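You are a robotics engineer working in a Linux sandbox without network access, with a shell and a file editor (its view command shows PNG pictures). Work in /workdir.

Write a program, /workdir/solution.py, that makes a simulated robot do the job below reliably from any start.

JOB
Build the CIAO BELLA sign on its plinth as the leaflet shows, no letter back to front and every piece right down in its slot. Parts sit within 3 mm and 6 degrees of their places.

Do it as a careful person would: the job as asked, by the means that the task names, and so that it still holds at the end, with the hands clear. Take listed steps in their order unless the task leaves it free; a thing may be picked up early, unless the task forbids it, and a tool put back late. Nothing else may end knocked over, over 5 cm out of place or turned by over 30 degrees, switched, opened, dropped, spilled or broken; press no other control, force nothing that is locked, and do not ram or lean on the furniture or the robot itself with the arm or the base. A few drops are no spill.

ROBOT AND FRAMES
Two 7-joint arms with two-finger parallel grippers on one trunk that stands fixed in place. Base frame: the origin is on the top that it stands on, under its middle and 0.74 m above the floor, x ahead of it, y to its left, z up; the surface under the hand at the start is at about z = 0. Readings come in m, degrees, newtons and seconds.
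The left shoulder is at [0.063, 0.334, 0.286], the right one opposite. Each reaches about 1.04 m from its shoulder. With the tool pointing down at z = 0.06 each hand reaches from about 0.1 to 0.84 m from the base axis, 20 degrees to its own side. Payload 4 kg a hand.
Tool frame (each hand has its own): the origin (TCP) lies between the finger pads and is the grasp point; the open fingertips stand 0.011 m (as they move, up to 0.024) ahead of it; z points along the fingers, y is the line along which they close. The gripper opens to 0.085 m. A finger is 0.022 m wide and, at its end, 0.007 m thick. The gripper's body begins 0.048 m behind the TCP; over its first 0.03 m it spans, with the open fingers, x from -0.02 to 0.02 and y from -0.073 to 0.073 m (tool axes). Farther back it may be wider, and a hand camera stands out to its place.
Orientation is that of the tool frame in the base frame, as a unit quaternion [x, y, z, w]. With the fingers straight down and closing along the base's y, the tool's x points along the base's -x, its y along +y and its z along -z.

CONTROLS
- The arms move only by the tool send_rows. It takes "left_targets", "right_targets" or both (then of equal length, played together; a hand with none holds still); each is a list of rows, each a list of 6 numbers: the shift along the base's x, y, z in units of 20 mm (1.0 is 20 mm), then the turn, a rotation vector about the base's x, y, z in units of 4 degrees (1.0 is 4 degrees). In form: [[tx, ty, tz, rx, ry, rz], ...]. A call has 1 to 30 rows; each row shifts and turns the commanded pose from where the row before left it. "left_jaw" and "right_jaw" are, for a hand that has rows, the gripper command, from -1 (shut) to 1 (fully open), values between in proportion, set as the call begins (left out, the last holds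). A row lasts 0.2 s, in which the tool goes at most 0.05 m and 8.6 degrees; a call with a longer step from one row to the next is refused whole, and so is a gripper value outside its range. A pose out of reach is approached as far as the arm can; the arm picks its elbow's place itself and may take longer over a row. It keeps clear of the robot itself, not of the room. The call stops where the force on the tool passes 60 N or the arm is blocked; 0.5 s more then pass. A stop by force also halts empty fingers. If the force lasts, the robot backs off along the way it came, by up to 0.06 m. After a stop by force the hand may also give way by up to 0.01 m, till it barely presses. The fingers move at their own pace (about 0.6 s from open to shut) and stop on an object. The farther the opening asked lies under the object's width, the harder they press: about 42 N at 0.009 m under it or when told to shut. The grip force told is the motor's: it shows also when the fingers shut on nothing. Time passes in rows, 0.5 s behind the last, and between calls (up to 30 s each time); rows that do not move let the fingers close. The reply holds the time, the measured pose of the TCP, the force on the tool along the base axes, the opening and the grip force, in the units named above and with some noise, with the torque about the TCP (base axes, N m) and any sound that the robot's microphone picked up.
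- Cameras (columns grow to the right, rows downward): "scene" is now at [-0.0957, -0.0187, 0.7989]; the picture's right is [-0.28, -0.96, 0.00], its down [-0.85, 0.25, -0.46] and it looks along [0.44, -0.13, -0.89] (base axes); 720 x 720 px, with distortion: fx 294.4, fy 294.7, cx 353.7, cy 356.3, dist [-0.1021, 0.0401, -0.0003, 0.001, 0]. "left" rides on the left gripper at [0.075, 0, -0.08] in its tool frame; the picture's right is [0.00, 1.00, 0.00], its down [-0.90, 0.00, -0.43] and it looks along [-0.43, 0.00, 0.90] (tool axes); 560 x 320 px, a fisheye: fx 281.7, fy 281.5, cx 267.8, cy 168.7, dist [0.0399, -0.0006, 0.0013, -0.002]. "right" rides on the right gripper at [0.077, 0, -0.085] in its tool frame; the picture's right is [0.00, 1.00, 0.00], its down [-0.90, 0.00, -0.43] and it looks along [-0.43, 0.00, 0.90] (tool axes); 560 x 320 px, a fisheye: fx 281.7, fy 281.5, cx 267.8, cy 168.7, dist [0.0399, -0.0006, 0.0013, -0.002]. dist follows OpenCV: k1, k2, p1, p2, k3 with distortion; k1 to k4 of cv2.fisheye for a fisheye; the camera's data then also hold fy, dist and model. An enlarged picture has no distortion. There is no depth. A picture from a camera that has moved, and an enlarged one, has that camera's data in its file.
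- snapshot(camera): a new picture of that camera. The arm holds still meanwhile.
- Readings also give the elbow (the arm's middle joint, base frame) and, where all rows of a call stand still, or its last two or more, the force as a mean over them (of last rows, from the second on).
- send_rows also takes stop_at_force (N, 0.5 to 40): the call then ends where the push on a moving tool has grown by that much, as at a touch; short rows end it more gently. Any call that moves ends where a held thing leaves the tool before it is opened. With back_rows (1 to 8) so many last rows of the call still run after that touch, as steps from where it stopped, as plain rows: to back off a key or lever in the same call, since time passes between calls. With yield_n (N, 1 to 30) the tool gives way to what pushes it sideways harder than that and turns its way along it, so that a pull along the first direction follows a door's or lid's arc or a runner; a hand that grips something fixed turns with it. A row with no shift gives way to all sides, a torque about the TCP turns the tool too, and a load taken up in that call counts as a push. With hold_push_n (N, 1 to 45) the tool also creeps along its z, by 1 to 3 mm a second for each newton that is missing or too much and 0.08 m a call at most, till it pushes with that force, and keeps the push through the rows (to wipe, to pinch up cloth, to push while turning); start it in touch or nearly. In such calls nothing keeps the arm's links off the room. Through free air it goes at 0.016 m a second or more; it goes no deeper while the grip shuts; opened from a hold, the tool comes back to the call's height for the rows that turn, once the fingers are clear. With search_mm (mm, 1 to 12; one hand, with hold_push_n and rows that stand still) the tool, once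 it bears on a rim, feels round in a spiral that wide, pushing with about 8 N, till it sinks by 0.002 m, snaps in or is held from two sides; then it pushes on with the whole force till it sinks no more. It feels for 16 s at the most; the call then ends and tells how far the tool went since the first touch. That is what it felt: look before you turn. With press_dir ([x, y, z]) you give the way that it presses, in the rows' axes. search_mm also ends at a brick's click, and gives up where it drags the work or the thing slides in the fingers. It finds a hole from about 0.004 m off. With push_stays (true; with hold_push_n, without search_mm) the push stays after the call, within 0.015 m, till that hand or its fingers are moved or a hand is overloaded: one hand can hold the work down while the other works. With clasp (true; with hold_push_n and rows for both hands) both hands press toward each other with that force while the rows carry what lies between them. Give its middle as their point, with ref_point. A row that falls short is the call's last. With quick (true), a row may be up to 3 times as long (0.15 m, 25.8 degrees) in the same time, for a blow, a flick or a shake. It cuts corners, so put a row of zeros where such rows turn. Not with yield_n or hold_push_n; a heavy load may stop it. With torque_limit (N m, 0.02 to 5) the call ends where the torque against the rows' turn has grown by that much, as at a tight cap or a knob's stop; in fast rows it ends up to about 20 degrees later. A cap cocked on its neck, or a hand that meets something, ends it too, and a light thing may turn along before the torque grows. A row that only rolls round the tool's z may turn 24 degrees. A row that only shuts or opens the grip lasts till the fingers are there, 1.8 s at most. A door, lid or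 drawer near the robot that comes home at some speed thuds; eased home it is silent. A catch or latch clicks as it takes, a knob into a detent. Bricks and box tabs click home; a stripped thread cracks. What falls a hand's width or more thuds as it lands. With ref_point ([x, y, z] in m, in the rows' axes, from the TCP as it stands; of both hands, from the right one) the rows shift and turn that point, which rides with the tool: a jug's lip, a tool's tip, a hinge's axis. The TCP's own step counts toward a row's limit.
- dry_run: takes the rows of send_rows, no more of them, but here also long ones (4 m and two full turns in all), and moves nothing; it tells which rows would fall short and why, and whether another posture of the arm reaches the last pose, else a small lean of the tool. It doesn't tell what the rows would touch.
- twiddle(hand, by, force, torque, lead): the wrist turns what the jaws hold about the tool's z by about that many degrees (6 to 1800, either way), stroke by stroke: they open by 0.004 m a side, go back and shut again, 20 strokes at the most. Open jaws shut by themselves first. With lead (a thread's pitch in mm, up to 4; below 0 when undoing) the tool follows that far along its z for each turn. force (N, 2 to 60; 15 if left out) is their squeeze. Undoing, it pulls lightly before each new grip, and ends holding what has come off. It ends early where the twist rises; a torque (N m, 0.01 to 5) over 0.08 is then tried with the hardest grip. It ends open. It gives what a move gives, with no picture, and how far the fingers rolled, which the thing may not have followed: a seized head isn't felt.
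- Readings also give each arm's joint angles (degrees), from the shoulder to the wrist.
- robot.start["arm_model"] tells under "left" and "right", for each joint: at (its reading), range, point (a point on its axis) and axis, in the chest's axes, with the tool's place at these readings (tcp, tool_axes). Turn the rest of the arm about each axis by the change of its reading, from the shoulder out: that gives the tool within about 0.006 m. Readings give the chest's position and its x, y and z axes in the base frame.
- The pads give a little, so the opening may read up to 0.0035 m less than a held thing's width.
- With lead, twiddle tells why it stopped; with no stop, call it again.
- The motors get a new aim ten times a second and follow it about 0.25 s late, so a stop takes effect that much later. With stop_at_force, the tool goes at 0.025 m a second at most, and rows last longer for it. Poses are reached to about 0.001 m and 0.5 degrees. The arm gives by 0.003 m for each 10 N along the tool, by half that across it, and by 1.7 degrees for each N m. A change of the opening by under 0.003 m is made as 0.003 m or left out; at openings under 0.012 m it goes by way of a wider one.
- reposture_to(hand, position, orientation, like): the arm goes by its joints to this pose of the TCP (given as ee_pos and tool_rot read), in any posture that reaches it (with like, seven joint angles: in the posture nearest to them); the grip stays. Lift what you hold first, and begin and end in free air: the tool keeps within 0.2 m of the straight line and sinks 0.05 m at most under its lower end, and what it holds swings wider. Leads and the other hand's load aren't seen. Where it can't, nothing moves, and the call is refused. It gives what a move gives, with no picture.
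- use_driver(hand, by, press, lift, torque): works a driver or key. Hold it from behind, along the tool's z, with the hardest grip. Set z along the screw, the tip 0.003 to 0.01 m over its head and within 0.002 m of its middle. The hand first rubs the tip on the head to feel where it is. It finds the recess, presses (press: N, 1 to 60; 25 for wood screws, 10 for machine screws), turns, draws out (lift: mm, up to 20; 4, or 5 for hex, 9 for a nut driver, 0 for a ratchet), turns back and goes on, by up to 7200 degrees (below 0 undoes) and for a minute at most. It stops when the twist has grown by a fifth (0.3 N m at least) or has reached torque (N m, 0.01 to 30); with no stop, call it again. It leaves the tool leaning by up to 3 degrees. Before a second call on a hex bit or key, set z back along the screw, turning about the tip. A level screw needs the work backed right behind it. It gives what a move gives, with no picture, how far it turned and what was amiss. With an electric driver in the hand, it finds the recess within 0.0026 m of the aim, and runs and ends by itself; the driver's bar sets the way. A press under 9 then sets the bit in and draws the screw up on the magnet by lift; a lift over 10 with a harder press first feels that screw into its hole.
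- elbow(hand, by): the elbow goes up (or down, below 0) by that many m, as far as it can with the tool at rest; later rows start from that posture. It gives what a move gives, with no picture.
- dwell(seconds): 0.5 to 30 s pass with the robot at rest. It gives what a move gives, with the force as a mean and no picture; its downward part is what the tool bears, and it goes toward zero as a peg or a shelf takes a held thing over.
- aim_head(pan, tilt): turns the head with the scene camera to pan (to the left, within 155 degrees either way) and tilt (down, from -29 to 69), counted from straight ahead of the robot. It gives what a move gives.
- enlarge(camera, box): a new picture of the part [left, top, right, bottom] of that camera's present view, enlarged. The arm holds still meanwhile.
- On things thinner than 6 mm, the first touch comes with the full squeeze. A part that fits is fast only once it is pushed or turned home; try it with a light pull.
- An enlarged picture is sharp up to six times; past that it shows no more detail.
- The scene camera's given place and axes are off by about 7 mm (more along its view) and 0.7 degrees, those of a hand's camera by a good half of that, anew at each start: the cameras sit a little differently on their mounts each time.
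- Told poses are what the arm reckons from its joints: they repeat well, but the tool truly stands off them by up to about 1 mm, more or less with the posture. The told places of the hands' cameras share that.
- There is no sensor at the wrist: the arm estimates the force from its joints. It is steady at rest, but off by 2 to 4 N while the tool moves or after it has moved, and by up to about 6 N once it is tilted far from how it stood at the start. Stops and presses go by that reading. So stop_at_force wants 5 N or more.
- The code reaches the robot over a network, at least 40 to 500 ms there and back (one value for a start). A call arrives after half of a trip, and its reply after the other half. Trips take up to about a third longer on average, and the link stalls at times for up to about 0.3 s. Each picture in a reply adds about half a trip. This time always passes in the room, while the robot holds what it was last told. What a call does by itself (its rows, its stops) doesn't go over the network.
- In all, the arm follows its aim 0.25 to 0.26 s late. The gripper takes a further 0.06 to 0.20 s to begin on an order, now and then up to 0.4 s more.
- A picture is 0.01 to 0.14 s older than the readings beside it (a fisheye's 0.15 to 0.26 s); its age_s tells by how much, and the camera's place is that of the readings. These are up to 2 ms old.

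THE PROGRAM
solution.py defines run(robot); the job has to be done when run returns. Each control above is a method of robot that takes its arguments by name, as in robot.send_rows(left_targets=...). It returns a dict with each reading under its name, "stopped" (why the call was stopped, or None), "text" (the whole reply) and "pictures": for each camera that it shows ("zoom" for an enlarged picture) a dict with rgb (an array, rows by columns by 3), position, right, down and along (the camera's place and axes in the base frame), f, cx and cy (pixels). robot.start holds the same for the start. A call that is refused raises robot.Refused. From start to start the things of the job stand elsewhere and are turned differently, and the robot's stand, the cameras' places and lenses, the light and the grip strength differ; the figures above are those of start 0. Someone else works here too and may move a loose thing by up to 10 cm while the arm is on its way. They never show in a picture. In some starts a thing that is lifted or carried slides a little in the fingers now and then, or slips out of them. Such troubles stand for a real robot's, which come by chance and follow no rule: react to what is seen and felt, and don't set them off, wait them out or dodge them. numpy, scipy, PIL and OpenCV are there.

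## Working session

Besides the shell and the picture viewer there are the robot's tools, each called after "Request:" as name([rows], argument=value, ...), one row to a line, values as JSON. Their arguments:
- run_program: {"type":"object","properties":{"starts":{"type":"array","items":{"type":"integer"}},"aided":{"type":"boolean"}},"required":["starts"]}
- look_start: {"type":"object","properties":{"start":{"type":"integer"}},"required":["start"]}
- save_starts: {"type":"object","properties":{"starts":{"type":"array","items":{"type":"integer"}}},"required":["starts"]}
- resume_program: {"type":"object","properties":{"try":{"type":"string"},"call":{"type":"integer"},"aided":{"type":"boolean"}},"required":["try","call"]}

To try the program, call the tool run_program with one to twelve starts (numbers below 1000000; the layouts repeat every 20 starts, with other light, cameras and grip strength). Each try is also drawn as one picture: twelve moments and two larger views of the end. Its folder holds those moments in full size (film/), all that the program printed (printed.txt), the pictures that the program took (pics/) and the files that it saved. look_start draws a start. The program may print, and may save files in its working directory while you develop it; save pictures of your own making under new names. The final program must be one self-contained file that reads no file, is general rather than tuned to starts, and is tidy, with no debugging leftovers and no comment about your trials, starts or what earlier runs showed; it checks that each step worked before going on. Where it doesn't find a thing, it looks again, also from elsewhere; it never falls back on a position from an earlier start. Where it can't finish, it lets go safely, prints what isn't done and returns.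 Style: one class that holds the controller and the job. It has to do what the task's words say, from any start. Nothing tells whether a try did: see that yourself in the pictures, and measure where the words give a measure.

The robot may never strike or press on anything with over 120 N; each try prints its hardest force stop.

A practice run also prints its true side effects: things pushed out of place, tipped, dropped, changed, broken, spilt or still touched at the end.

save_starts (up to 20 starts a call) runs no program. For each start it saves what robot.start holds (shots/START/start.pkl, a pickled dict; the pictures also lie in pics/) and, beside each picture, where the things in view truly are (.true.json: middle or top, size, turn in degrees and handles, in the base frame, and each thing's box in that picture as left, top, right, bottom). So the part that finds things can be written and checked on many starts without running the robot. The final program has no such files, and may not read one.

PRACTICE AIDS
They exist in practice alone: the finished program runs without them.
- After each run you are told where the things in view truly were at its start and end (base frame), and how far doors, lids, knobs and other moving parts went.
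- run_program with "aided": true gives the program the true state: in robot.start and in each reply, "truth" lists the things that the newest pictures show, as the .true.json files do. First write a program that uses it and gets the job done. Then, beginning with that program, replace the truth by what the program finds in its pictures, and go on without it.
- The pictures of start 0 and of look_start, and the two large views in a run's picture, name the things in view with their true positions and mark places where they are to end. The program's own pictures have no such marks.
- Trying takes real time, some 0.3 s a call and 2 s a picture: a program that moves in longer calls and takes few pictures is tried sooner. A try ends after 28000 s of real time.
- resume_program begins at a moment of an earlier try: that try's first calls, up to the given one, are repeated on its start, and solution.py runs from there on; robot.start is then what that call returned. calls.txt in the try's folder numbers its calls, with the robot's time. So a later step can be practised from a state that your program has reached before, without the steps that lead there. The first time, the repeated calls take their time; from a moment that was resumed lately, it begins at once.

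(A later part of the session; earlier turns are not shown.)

```bash
cd /workdir && ls runs | tail -20 && wc -l src/*.py && cat dev/sum.sh
```

```text
006_start9
007_start29
007_start9
010_start2
010_start9
011_start9
013_start1
013_start12
013_start3
013_start6
014_start14
014_start2
014_start4
014_start9
015_start10
015_start11
015_start13
015_start5
015_start7
015_start8
  647 src/a_geom.py
  267 src/b_motion.py
  367 src/c_vision.py
  242 src/d_search.py
  121 src/e_plan.py
  250 src/f_job.py
 1894 total
#!/bin/bash
# summary of a run's log
for d in "$@"; do echo "== $d"; grep -v "survey\|reposture.*True\|  loose\|  held\|  follow\|  + \|  check\|forget" $d/log.txt | cut -c1-190
python3 - $d/log.txt <<'P'
import sys,re
import numpy as np
for l in open(sys.argv[1]):
    m=re.search(r'held d(\S+) slid \[(.*?)\] \[(.*?)\]',l)
    if m:
        v=np.array(m.group(2).split(),float); a=np.array(m.group(3).split(),float)
        if np.abs(v).max()>3.5 or np.abs(a).max()>5 or float(m.group(1))>.3: print(l.strip()[:150])
    m=re.search(r'loose .* d(\S+) s',l)
    if m and float(m.group(1))>.35: print(l.strip()[:150])
    if 'follow 12' in l: print(l.strip()[:150])
print([l for l in open(sys.argv[1]) if '  check' in l][-1:])
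P
done
```

```bash
cd /workdir && cat src/a_geom.py src/b_motion.py
```

```text
"""Builds the CIAO BELLA sign: each piece is found by its shape and set in its slot.

Poses are 4 x 4 matrices in metres. The frame of a piece, and that of the plinth, has x along
the reading direction, y to the back and z up; a piece's origin is the underside of its foot.
"""
from collections import Counter
from contextlib import suppress
from itertools import islice, pairwise, product
from types import SimpleNamespace

import cv2
import numpy as np
from numpy.linalg import inv, norm
from scipy.linalg import block_diag
from scipy.ndimage import gaussian_filter1d
from scipy.spatial.transform import Rotation

MM = 1e-3
HANDS = ("left", "right")
IDENTITY = np.eye(4)
NO_POINTS = np.empty((0, 3))

# The leaflet's steps in their order, as (piece, (step of the plinth, slot from the left)).
LEAFLET_ORDER = (
    ("pink B", ("low", 0)), ("pink E", ("low", 1)),
    ("pink L", ("low", 2)), ("pink L", ("low", 3)), ("pink A", ("low", 4)),
    ("blue C", ("high", 1)), ("blue I", ("high", 2)),
    ("blue A", ("high", 3)), ("blue O", ("high", 4)),
    ("yellow lemon", ("high", 0)), ("yellow lemon", ("high", 5)),
)
KINDS = Counter(kind for kind, _ in LEAFLET_ORDER)
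PATIENCE = 14  # how many tries a slot gets; one that goes wrong counts double

# Sizes of the kit.
PLINTH_HALF = (0.185, 0.057)
RISER_Y = 0.001
STEPS = {"low": (5, -0.033, 0.026), "high": (6, 0.029, 0.092)}  # slots, their y, their z
SLOT_PITCH = 0.058
SLOT_HALF = (0.0122, 0.0062)
TAB = 0.016
THICKNESS = 0.016
FOOT = (0.05, 0.018, 0.006)
HOLDER_HALF, HOLDER_TOP = (0.105, 0.06), 0.022
LEAFLET_HALF, LEAFLET_LENGTH, LEAFLET_LEAN = 0.21, 0.297, 27

# Vision.
COLOURS = {  # ranges of hue, each with the least saturation
    "pink": [(-32, 11, 0.3)], "blue": [(195, 250, 0.33)],
    "yellow": [(36, 62, 0.78), (60, 150, 0.36)], "wood": [(17, 42, 0.36)]}
PIECE_COLOURS = ("pink", "blue", "yellow")
CLEAR_DOUBT, SURE_DOUBT, LOST_DOUBT = 0.17, 0.35, 0.65  # how much pictures speak against a piece
FAIR_AGREEMENT = 0.62  # the share of the plinth's edges that a picture has to bear out
DARK = (12, 24)  # the brightness from which a colour begins to show, and shows fully
RELIEF_CELL = 0.00025
ATTITUDES = {  # first guesses for each shape, their error (mm, degrees), and a doubt on top
    "upright": (3, ((10, 10, 3), (0.3, 0.3, 15)), 0.0),
    "flat": (3, ((10, 10, 1.5), (1, 1, 15)), 0.01),
    "leaning": (8, (15, 15), 0.06)}

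# The hand and the arm.
PINCH = 0.012  # from the TCP to the part of the pads that holds a piece
PAD_HALF = 0.011
APPROACH = 0.06  # how far over its grasp a hand stops to look
ARRIVAL, HOVER = 0.096, 0.046  # the same for a piece over its place
SPARE = 0.013  # how much wider than a piece the fingers open
FULL_OPENING = 0.085
TOOL_LEAN = 60  # how far from straight down the fingers may point to take or leave a piece
DETOUR_COST = 5.0  # the least that a plan by way of the table costs
LINK_RADIUS = 0.048
JOINT_LOW = np.array([-150, -60, -1, 14, -150, 12, -160])
JOINT_HIGH = np.array([150, 100, 1, 143, 150, 113, 160])


def require(condition, trouble):
    if not condition:
        raise RuntimeError(trouble)


# Poses.

def shift(x=0.0, y=0.0, z=0.0):
    pose = np.eye(4)
    pose[:3, 3] = x, y, z
    return pose


def turn(axis, degrees):
    i, j = {"x": (1, 2), "y": (2, 0), "z": (0, 1)}[axis]
    cos, sin = np.cos(np.radians(degrees)), np.sin(np.radians(degrees))
    pose = np.eye(4)
    pose[i, i], pose[i, j], pose[j, i], pose[j, j] = cos, -sin, sin, cos
    return pose


def frame(origin, rotation):
    pose = shift(*origin)
    pose[:3, :3] = rotation
    return pose


def from_twist(twist):
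    return frame(twist[:3], Rotation.from_rotvec(twist[3:]).as_matrix())


def to_twist(pose):
    return np.r_[pose[:3, 3], Rotation.from_matrix(pose[:3, :3]).as_rotvec()]


def apart(a, b):
    """The distance (m) and the angle (degrees) between two poses."""
    twist = to_twist(inv(a) @ b)
    return norm(twist[:3]), np.degrees(norm(twist[3:]))


def blend(a, b, share):
    return a @ from_twist(share * to_twist(inv(a) @ b))


def line(start, end, stride=0.04):
    """Poses on the straight way to an end, each no more than a row from the last."""
    distance, angle = apart(start, end)
    count = int(max(distance / stride, angle / 8)) + 1
    return [blend(start, end, share) for share in np.arange(1, count + 1) / count]


def way_out(pose, height, ahead):
    """Poses from one up to a height and then, if it is near the robot, ahead by a distance."""
    path = [pose]
    if pose[2, 3] < height:
        path += line(pose, shift(z=height - pose[2, 3]) @ pose)
    if ahead and pose[0, 3] < 0.3:
        path += line(path[-1], shift(ahead) @ path[-1])
    return path


def to_rows(path):
    """The rows of send_rows that lead from the first pose of a path through the others."""
    turns = Rotation.from_matrix([b[:3, :3] @ a[:3, :3].T for a, b in pairwise(path)])
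    return np.hstack([np.diff([pose[:3, 3] for pose in path], axis=0) / 0.02,
                      turns.as_rotvec(degrees=True) / 4]).tolist()


def moved(pose, points):
    return np.asarray(points) @ pose[:3, :3].T + pose[:3, 3]


def unit(vectors):
    return vectors / np.maximum(norm(vectors, axis=-1, keepdims=True), 1e-12)


def dot(a, b):
    return np.sum(a * b, axis=-1)


def ramp(values, zero, one):
    return np.clip((values - zero) / (one - zero), 0, 1)


def lean(pose):
    """How far the z of a pose is from upright, in degrees."""
    return np.degrees(np.arccos(np.clip(pose[2, 2], -1, 1)))


def is_level(pose):
    """Whether a piece stands upright or lies flat."""
    return bool(np.abs(pose[2, 1:3]).max() > np.cos(np.radians(3)))


def heading(pose):
    return np.degrees(np.arctan2(pose[1, 0], pose[0, 0]))


def squared(pose, height=0.0):
    """A pose set exactly upright at a height."""
    return shift(*pose[:2, 3], height) @ turn("z", heading(pose))


def backed(tool, distance):
    """A tool pose drawn up as steeply as it can be without shifting the fingers sideways."""
    return shift(*distance * unit((0, 0, 1) - tool[2, 1] * tool[:3, 1])) @ tool


def ball(centre, radius):
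    return centre + radius * unit(np.array(list(product((-1, 0, 1), repeat=3))))


def subset(table, keep):
    return SimpleNamespace(**{name: rows[keep] for name, rows in vars(table).items()})


# Solids are boxes with rounded edges: (pose, half sizes, radius).

def box(pose, low, high):
    low, high = np.array(low), np.array(high)
    return pose @ shift(*(low + high) / 2), (high - low) / 2, 0.0


def rod(a, b, radius):
    a, b = np.array(a, float), np.array(b, float)
    rotation = Rotation.align_vectors([b - a], [[0, 0, 1]])[0].as_matrix()
    return frame((a + b) / 2, rotation), np.array([0, 0, norm(b - a) / 2]), radius


def placed(pose, solids):
    return [(pose @ own, half, radius) for own, half, radius in solids]


def stacked(solids):
    poses, halves, radii = (np.array(part) for part in zip(*solids))
    return SimpleNamespace(into=inv(poses), half=halves, radius=radii)


def within(stack, points):
    """The points in the frame of each solid of a stack, as solids by axes by points."""
    return stack.into[:, :3, :3] @ points.T + stack.into[:, :3, 3:]


def distances(stack, points):
    """How far each point is from each solid, below zero inside."""
    beyond = np.abs(within(stack, points)) - stack.half[..., None]
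    outside = np.sqrt(np.sum(np.maximum(beyond, 0) ** 2, axis=1))
    return outside + np.minimum(beyond.max(axis=1), 0) - stack.radius[:, None]


def least_gap(stack, points):
    """The least distance of points from solids, told up to 0.03 m."""
    middle = points.mean(axis=0)
    near = distances(stack, middle[None])[:, 0] < norm(points - middle, axis=1).max() + 0.03
    return distances(subset(stack, near), points).min(initial=0.03)


def hidden(solids, points, eye):
    """Which points have a solid between themselves and the eye."""
    stack = stacked(solids)
    start = within(stack, points)
    ray = within(stack, eye[None]) - start + 1e-12
    half = (stack.half + stack.radius[:, None])[..., None]
    a, b = (-half - start) / ray, (half - start) / ray
    enter, leave = np.minimum(a, b).max(axis=1), np.maximum(a, b).min(axis=1)
    return ((enter < leave) & (leave > 0) & (enter < 1)).any(axis=0)


def skin(solids, spacing):
    """Points on the faces of boxes."""
    points = []
    for pose, half, _ in solids:
        axes = [np.linspace(-1, 1, int(np.ceil(2 * h / spacing)) + 1) for h in half]
        grid = np.array(list(product(*axes)))
        points.append(moved(pose, grid[np.abs(grid).max(axis=1) == 1] * half))
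    return np.vstack(points)


# The gripper and its grasps.

def fingertip(opening):
    """How far the fingertips stand ahead of the TCP."""
    return np.sqrt(0.057 ** 2 - (opening / 2 - 0.005) ** 2) - 0.032


def finger_solids(opening):
    """Both fingers with their linkage, in the tool frame."""
    pad, tip = opening / 2, fingertip(opening)
    hinge, knuckle = (pad + 0.0075, tip - 0.044), (pad + 0.0255, tip - 0.051)
    links = ((hinge, (0.0127, -0.076), 0.02), (hinge, knuckle, 0.0135),
             (knuckle, (0.06, -0.061 - 0.3 * opening), 0.0135))
    finger = [box(IDENTITY, (-PAD_HALF, pad, tip - 0.0375), (PAD_HALF, pad + 0.007, tip)),
              box(IDENTITY, (-0.008, pad + 0.007, tip - 0.042), (0.008, pad + 0.0125, tip - 0.006))]
    for (y0, z0), (y1, z1), width in links:
        along = shift(0, y0, z0) @ turn("x", np.degrees(np.arctan2(z1 - z0, y1 - y0)))
        length = np.hypot(y1 - y0, z1 - z0)
        finger.append(box(along, (-width, -0.005, -0.006), (width, length + 0.005, 0.006)))
    return finger + placed(turn("z", 180), finger)


def hand_solids(opening):
    """The gripper in the tool frame; its last five solids are the wrist and the cameras."""
    return finger_solids(opening) + [
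        box(IDENTITY, (-0.015, -0.02, -0.065), (0.015, 0.02, -0.047)),
        box(IDENTITY, (-0.015, -0.04, -0.1), (0.015, 0.04, -0.065)),
        box(IDENTITY, (-0.036, -0.036, -0.17), (0.036, 0.036, -0.095)),
        box(IDENTITY, (-0.053, -0.016, -0.12), (-0.03, 0.016, -0.08)),
        box(IDENTITY, (0.036, -0.045, -0.167), (0.077, 0.045, -0.127)),
        box(IDENTITY, (0.036, -0.008, -0.122), (0.07, 0.008, -0.1)),
        box(shift(0.081, 0, -0.098) @ turn("y", -25), (-0.014, -0.016, -0.013),
            (0.014, 0.016, 0.011)),
    ]


def both_ways(pose, width, cost):
    """The two grasps at a tool pose in a piece's frame, with the camera on either side."""
    return [SimpleNamespace(pose=pose @ turn("z", flip), width=width, cost=cost)
            for flip in (0, 180)]


def face_grasps(pinch):
    """Grasps of the two faces of a piece from above: those that suit a slot."""
    for tilt in (0, 12, -12, 22, -22, 32, -32, 42, -42, 52, -52):
        pose = shift(*pinch) @ turn("y", tilt) @ turn("x", 180) @ shift(z=-PINCH)
        yield from both_ways(pose, THICKNESS, abs(tilt) / (30 if tilt > 0 else 20))


def foot_grasps():
    """Grasps of a foot by its ends or its faces, with which a fallen piece can be righted."""
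    length, thickness, height = FOOT
    for side, tilt in product((-1, 1), (35, 45, 55)):
        corner = shift(0, -side * 0.004, height) @ turn("x", 180 - side * tilt)
        pose = corner @ shift(0, -side * PAD_HALF, -fingertip(length)) @ turn("z", 90)
        yield from both_ways(pose, length, 2 + abs(tilt - 45) / 30)
    for end, tilt in product((-1, 1), (40, 55, 90, 135, 180)):
        pose = shift(end * 0.013, 0, 0.007) @ turn("y", end * tilt) @ turn("x", 180)
        yield from both_ways(pose @ shift(z=-PINCH), thickness, 2.5)


def rim_grasps(rim):
    """Grasps of a lying piece from straight above, wherever its rim has two opposite spots."""
    for angle in range(0, 180, 15):
        along, _, aside = moved(turn("y", -angle), rim).T
        for offset in np.arange(aside.min() - 0.007, aside.max() + 0.008, 0.005):
            pad, lane = (np.abs(aside - offset) < PAD_HALF + margin for margin in (0, 0.0025))
            low, high = along[pad].min(), along[pad].max()
            a, b = (aside[pad & (np.abs(along - end) < 0.4 * MM)] for end in (low, high))
            overlap = min(a.max(), b.max()) - max(a.min(), b.min())
            if (overlap > -0.08 * (high - low) and np.ptp(along[lane]) < high - low + 0.003 < 0.07
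                    and max(np.abs(a - offset).min(), np.abs(b - offset).min()) < 0.008):
                for side in (-1, 1):
                    pose = (turn("y", angle) @ shift((low + high) / 2, 0, offset)
                            @ turn("x", side * 90) @ turn("z", 90)
                            @ shift(z=0.004 - fingertip(high - low)))
                    yield from both_ways(pose, high - low, 2 + 3 * ramp(overlap, 0.004, -0.002))


# The shapes of the kit.

def arc(x, z, rx, rz, start, end):
    angles = np.radians(np.linspace(start, end, int(abs(end - start) / 15) + 2))
    return list(zip(x + rx * np.cos(angles), z + rz * np.sin(angles)))


def mirrored(outline):
    return [(-x, z) for x, z in reversed(outline)]


def drawings():
    """The faces of the pieces in mm over the foot: their parts as (half thickness, outline,
    holes), whether they read the same from behind, and where the fingers take them."""
    half_a = [(9, 11.4), (11.8, 0), (23.3, 0), (7.7, 58)]
    half_i = [(13, 0), (13, 11), (5.5, 11), (5.5, 47), (13, 47), (13, 58)]
    half_lemon = ([(7, 0)] + arc(0, 18, 21, 17, -70.5, -13) + [(24.3, 16.1), (26, 18), (24.3, 19.9)]
                  + arc(0, 18, 21, 17, 13, 84))
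    leaf = [(9.8, 33), (14.5, 37.3), (17.8, 43.2), (18.8, 50.6), (11.6, 48.9), (5.8, 45),
            (2, 39.8), (0.7, 34.9)]
    bowls = arc(2.5, 18, 18, 18, -90, 48) + arc(1.2, 41.5, 16.5, 16.5, -33, 90)
    return {
        "A": ([(8, half_a + mirrored(half_a), [(-5.6, 23), (0, 45), (5.6, 23)])], True, (0, 38)),
        "B": ([(8, [(-19.5, 58), (-19.5, 0)] + bowls,
                [(-8.5, 11), (-8.5, 25)] + arc(2.5, 18, 7, 7, 90, -90),
                [(-8.5, 36), (-8.5, 47)] + arc(1.2, 41.5, 5.5, 5.5, 90, -90))], False, (-5, 39)),
        "C": ([(8, arc(3, 29, 23.5, 29, 50, 310) + arc(3, 29, 12.5, 18, 305, 55))],
              False, (-8, 40)),
        "E": ([(8, [(-18, 0), (18, 0), (18, 11), (-7, 11), (-7, 24), (13, 24), (13, 35), (-7, 35),
                    (-7, 47), (18, 47), (18, 58), (-18, 58)])], False, (-7, 39)),
        "I": ([(8, half_i + mirrored(half_i))], True, (0, 39)),
        "L": ([(8, [(-18, 0), (18, 0), (18, 11), (-7, 11), (-7, 58), (-18, 58)])],
              False, (-12.5, 39)),
        "O": ([(8, arc(0, 29, 22.5, 29, 0, 360)[1:], arc(0, 29, 11.5, 18, 360, 0)[1:])],
              True, (0, 42)),
        "lemon": ([(8, half_lemon + mirrored(half_lemon)), (6, leaf), (6, mirrored(leaf))],
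                  True, (0, 22)),
    }


def edge_points(a, b, spacing):
    count = max(1, round(norm(b - a) / spacing))
    return a + (b - a) * ((np.arange(count) + 0.5) / count)[:, None]


def edge_table(edges):
< truncated lines 378-629 >
...ts[..., 2:]), 0, 1)
    return points + share * (eye - points)


def silhouette(model, to_camera, view, size):
    """The pixels that the coloured part of a piece covers."""
    image = np.zeros((size, size), np.uint8)
    for half, loops in model.prisms:
        faces = [[np.rint(16 * to_pixels(view, moved(to_camera, np.insert(loop, 1, y, axis=1))))
                  .astype(np.int32) for loop in loops] for y in (-half, half)]
        cv2.fillPoly(image, faces[0], 1, shift=4)
        for front, back in zip(*faces):
            for wall in np.stack([front, np.roll(front, 1, 0), np.roll(back, 1, 0), back], axis=1):
                cv2.fillConvexPoly(image, wall, 1, shift=4)
    return image


def grown(mask, pixels):
    return cv2.dilate(mask, cv2.getStructuringElement(cv2.MORPH_ELLIPSE, (2 * pixels + 1,) * 2))


class SignBuilder:
    """The controller of the two arms and the job that they do."""

    def __init__(self, robot):
        self.robot = robot
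        self.state = dict(robot.start)
        self.lens = dict(robot.start["pictures"])
        self.aim = {hand: self.tool(hand) for hand in HANDS}
        self.arms = {hand: self.arm_geometry(hand) for hand in HANDS}
        self.camera_mount = {hand: inv(self.tool(hand)) @ told_pose(self.lens[hand])
                             for hand in HANDS}
        self.camera_error = {hand: estimate(IDENTITY, error((4, 4, 9), 0.45)) for hand in HANDS}
        self.camera_error["scene"] = estimate(IDENTITY, error((7, 7, 14), 0.7))
        self.models = {shape: piece_model(*drawing) for shape, drawing in drawings().items()}
        self.skins = {}
        self.wide = None  # the latest picture of the whole table
        self.table = self.plinth = self.leaflet = None
        self.holders, self.pieces = [], []
        self.held = None  # the piece in a hand, with that hand, its grasp and its true grip
        self.lost_at = NO_POINTS  # where a piece was last missed

    # The arms.

    def tool(self, hand):
        rotation = Rotation.from_quat(self.state[f"{hand}_tool_rot"]).as_matrix()
        return frame(self.state[f"{hand}_ee_pos"], rotation)

    def joints(self, hand):
        return np.array(self.state[f"{hand}_joint angles"])

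    def opening(self, hand):
        return self.state[f"{hand}_gripper_width"]

    def arm_geometry(self, hand):
        model = self.state["arm_model"][hand]
        points = np.array(model["point"])
        shoulder = np.add(self.state["chest position"], (*points[0, :2], points[1, 2]))
        return SimpleNamespace(shoulder=shoulder, side=-np.sign(model["axis"][0][2]),
                               upper=norm(points[3] - points[1]), fore=norm(points[5] - points[3]),
                               wrist=norm(model["tcp"] - points[5]))

    def forward(self, hand, joints):
        """The tool's pose at these joint angles, and the shoulder, elbow and wrist."""
        arm = self.arms[hand]
        q = joints * (-arm.side, 1, arm.side, 1, arm.side, 1, arm.side)
        elbow = shift(*arm.shoulder) @ turn("z", q[0]) @ turn("y", q[1]) @ shift(z=arm.upper)
        wrist = elbow @ turn("z", q[2]) @ turn("y", q[3]) @ shift(z=arm.fore)
        tool = wrist @ turn("z", q[4]) @ turn("y", q[5]) @ turn("z", q[6] + 180)
        return tool @ shift(z=arm.wrist), np.array([arm.shoulder, elbow[:3, 3], wrist[:3, 3]])

    def posture(self, hand, pose, near=None):
        """The joint angles for a pose with the elbow straight up. With `near` they are unwrapped
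        toward those angles; without, None stands for a pose that is not well within reach."""
        arm = self.arms[hand]
        reach = pose[:3, 3] - arm.wrist * pose[:3, 2] - arm.shoulder
        cos = (reach @ reach - arm.upper ** 2 - arm.fore ** 2) / (2 * arm.upper * arm.fore)
        bend = np.arccos(np.clip(cos, -1, 1))
        pitch = (np.arctan2(norm(reach[:2]), reach[2])
                 - np.arctan2(arm.fore * np.sin(bend), arm.upper + arm.fore * np.cos(bend)))
        swing, pitch, bend = np.degrees([np.arctan2(reach[1], reach[0]), pitch, bend])
        rest = turn("y", -pitch - bend) @ turn("z", -swing) @ pose @ turn("z", 180)
        twist, roll = np.degrees(np.arctan2((rest[1, 2], rest[2, 1]), (rest[0, 2], -rest[2, 0])))
        joints = np.array([-arm.side * swing, pitch, 0, bend,
                           arm.side * twist, lean(rest), arm.side * roll])
        if near is not None:
            joints[6] += 360 * round((near[4] + near[6] - joints[4] - joints[6]) / 360)
            return joints
        return joints if np.all((JOINT_LOW <= joints) & (joints <= JOINT_HIGH)) else None

    def resting(self, hand):
        """The posture in which an arm waits: high and turned out of the other's way."""
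        return np.array([-65, 0, 0, 98, 0, 82, np.clip(self.joints(hand)[6], -100, 100)])

    # What is in the way.

    def arm_solids(self, hand, joints):
        tool, points = self.forward(hand, joints)
        links = [rod(a, b, LINK_RADIUS) for a, b in pairwise([*points, moved(tool, (0, 0, -0.19))])]
        swing = shift(*points[0]) @ turn("z", -self.arms[hand].side * joints[0])
        return links + [box(swing, (-0.046, -0.075, -0.09), (0.046, 0.075, 0.05))]

    def trunk_solids(self):
        bases = [rod(arm.shoulder * (1, 1, 0), arm.shoulder, LINK_RADIUS)
                 for arm in self.arms.values()]
        return bases + [rod((0, 0, 0), (0, 0, 0.09), 0.048),
                        rod((-0.01, 0, 0.1), (-0.1, 0, 0.66), 0.022),
                        box(IDENTITY, (-0.06, -0.03, 0.05), (0.075, 0.03, 0.14))]

    def thing_solids(self, pieces=()):
        """The plinth, the leaflet and the given pieces."""
        solids = [solid for piece in pieces for solid in placed(piece.pose, piece.model.solids)]
        if self.plinth:
            solids += placed(self.plinth.pose, self.plinth.model.solids)
        if self.leaflet is not None:
            sheet = self.leaflet @ turn("x", -LEAFLET_LEAN)
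            solids.append(box(sheet, (-LEAFLET_HALF - 0.005, -0.005, 0),
                              (LEAFLET_HALF + 0.005, 0.06, LEAFLET_LENGTH + 0.005)))
        return solids

    def holder_solids(self):
        return [box(pose, (*np.negative(HOLDER_HALF), 0), (*HOLDER_HALF, HOLDER_TOP))
                for pose in self.holders]

    def others(self, piece):
        return [other for other in self.pieces if other is not piece]

    def obstacles(self, hand, piece=None, other_resting=True):
        """All that a hand has to keep clear of, but for a piece that it works on. Till the table
        has been seen, that is whatever is lower than the leaflet."""
        room = [box(IDENTITY, (-2, -2, -1), (2, 2, 0 if self.table else LEAFLET_LENGTH))]
        if self.table:
            room += [box(IDENTITY, (self.table.far, -2, 0), (2, 2, 2)),
                     box(IDENTITY, (-2, -2, 0), (2, self.table.right - 0.1, 0.28))]
        other = HANDS[hand == "left"]
        joints = self.resting(other) if other_resting else self.joints(other)
        robot = self.trunk_solids() + self.arm_solids(other, joints) + [
            box(self.forward(other, joints)[0], (-0.053, -0.074, -0.17), (0.097, 0.074, 0.025))]
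        return stacked(room + self.holder_solids() + self.thing_solids(self.others(piece))
                       + [(pose, half, radius + 0.008) for pose, half, radius in robot])

    def clearance(self, hand, pose, opening, obstacles, load=NO_POINTS):
        """The least gap that the hand, its arm and a load (points in the tool frame) leave."""
        key = round(opening, 3)
        if key not in self.skins:
            self.skins[key] = skin(hand_solids(key), 0.011)
        points = moved(pose, np.vstack([self.skins[key], load]))
        shoulder, elbow, wrist = self.forward(hand, self.posture(hand, pose, np.zeros(7)))[1]
        links = np.vstack([np.linspace(moved(pose, (0, 0, -0.19)), wrist, 4),
                           np.linspace(wrist, elbow, 8)])
        upper_arm = unit(elbow - shoulder)
        along = np.maximum((points - shoulder) @ upper_arm, 0)
        own = norm(points - shoulder - along[:, None] * upper_arm, axis=1)
        return min(least_gap(obstacles, points), own.min() - LINK_RADIUS - 0.012,
                   distances(obstacles, links).min() - LINK_RADIUS)

    # Finding a way.

    def sweep(self, hand, start, end, straight):
        """Poses between two postures, eased at both ends: the tool turns as the joints would
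        turn it, and goes either straight or as the joints would take it."""
        shares = np.linspace(0, 1, 41)
        first, last = (self.forward(hand, joints)[0][:3, 3] for joints in (start, end))

        def at(share):
            pose = self.forward(hand, start + share * (end - start))[0]
            return frame(first + share * (last - first), pose[:3, :3]) if straight else pose

        steps = [apart(a, b) for a, b in pairwise(map(at, shares))]
        rows = np.r_[0, np.cumsum([max(d / 0.042, a / 7.8, 1e-6) for d, a in steps])]
        pace = np.r_[0.5, np.ones(int(rows[-1])), 0.5]
        return list(map(at, np.interp(np.cumsum(pace) / pace.sum() * rows[-1], rows, shares)))

    def paths(self, hand, start, joints, goal):
        """Ways that an arm can take from a pose and its joint angles to a posture: the direct
        one, then ever higher ones, then such as keep farther from the trunk."""
        end = self.forward(hand, goal)[0]
        for ahead, height in product((0, 0.1), (0, 0.18, 0.21, 0.24, 0.27, 0.31, 0.35, 0.4)):
            rise, fall = (way_out(pose, height, ahead) for pose in (start, end))
            first, last = self.posture(hand, rise[-1], joints), self.posture(hand, fall[-1], goal)
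            if (not 0 < height < min(start[2, 3], end[2, 3]) and first[3] > 5
                    and all(self.posture(hand, pose) is not None for pose in fall[1:])):
                across = self.sweep(hand, first, last, True)
                if all(8 < q[3] < 142 and q[5] > 10 and abs(q[0]) < 150
                       for q in (self.posture(hand, pose, goal) for pose in across)):
                    yield rise[1:] + across + fall[:-1][::-1]
                yield rise[1:] + self.sweep(hand, first, last, False) + fall[:-1][::-1]

    def route(self, hand, start, joints, goal, *body):
        """The lowest way that keeps a good gap, or failing that a narrow one, or None. The gap
        may shrink further toward tight ends. The body is what `clearance` takes."""
        ends = [(self.clearance(hand, pose, *body), pose[:3, 3])
                for pose in (start, self.forward(hand, goal)[0])]

        def is_clear(pose, margin):
            wanted = [gap - 0.002 + 0.1 * norm(pose[:3, 3] - end) for gap, end in ends]
            return self.clearance(hand, pose, *body) >= min(margin, *wanted)

        for margin in (0.018, 0.006):
            for path in self.paths(hand, start, joints, goal):
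                if all(is_clear(blend(a, b, 0.5), margin) and is_clear(b, margin)
                       for a, b in pairwise([start] + path)):
                    return path
        return None

    # Moving.

    def in_reach(self, hand, path):
        """Asks the robot whether it can follow a path from where the hand is."""
        kept = np.linspace(0, len(path) - 1, min(len(path), 30)).round().astype(int)
        rows = to_rows([self.aim[hand]] + [path[i] for i in kept])
        return "fall short" not in self.robot.dry_run(**{f"{hand}_targets": rows})["text"]

    def note(self, hand, reply):
        """Takes in the readings after a move, and notices when a held piece has gone."""
        self.state.update(reply)
        self.aim[hand] = self.tool(hand)
        piece = self.held
        if piece and piece.hand == hand:
            piece.pose = self.tool(hand) @ piece.grip
            if ("left the tool" in (reply["stopped"] or "")
                    or self.opening(hand) < piece.grasp.width / 3):
                self.held = None
                self.lose(piece, "slipped out of the fingers")

    def follow(self, hand, path, opening=None, **options):
        """Takes the tool through poses. Returns why it stopped, or None."""
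        if opening is not None:
            options[f"{hand}_jaw"] = 2 * min(opening / FULL_OPENING, 1) - 1
        for first in range(0, len(path), 30):
            part = path[first:first + 30]
            options[f"{hand}_targets"] = to_rows([self.aim[hand]] + part)
            reply = self.robot.send_rows(**options)
            self.note(hand, reply)
            if reply["stopped"]:
                return reply["stopped"]
            if "hold_push_n" not in options and apart(part[-1], self.tool(hand))[0] < 0.004:
                self.aim[hand] = blend(part[-1], self.tool(hand), 0.3)
        return None

    def slide(self, hand, pose, stride=0.03, **options):
        return self.follow(hand, line(self.aim[hand], pose, stride), **options)

    def stay(self, hand, opening=None, **options):
        """Lets the fingers move, or the tool press, while it goes nowhere."""
        self.follow(hand, [self.aim[hand]] * 3, opening, **options)

    def reposture(self, hand, goal):
        pose = self.forward(hand, goal)[0]
        try:
            reply = self.robot.reposture_to(
                hand=hand, position=pose[:3, 3].tolist(), like=goal.tolist(),
                orientation=Rotation.from_matrix(pose[:3, :3]).as_quat().tolist())
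        except self.robot.Refused:
            return False
        self.note(hand, reply)
        return not reply["stopped"]

    def travel(self, hand, goal, opening=None):
        """Takes an arm clear of everything to a posture. Returns whether it got there."""
        piece = self.held
        load = moved(piece.grip, piece.model.skin) if piece and piece.hand == hand else NO_POINTS
        path = self.route(hand, self.aim[hand], self.joints(hand), goal,
                          max(self.opening(hand), opening or 0),
                          self.obstacles(hand, piece, other_resting=False), load)
        if path is None:
            return False
        if not self.in_reach(hand, path):
            upright = self.posture(hand, self.aim[hand])
            if upright is None or not (self.reposture(hand, upright) and self.in_reach(hand, path)):
                return False
        if self.follow(hand, path, opening):
            return False
        if abs(self.joints(hand)[2]) > 30 or abs(self.joints(hand)[6]) > 168:
            self.reposture(hand, goal)
        return apart(self.tool(hand), path[-1])[0] < 0.005

    def rest(self, hand):
        """Takes an arm to where it waits. Returns whether it is there."""
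        goal = self.resting(hand)
        there = apart(self.tool(hand), self.forward(hand, goal)[0])[0] < 0.03
        return there or self.travel(hand, goal)

    def send(self, hand, goal, opening=None):
        """Takes one arm to a posture after the other has made room."""
        return self.rest(HANDS[hand == "left"]) and self.travel(hand, goal, opening)
```

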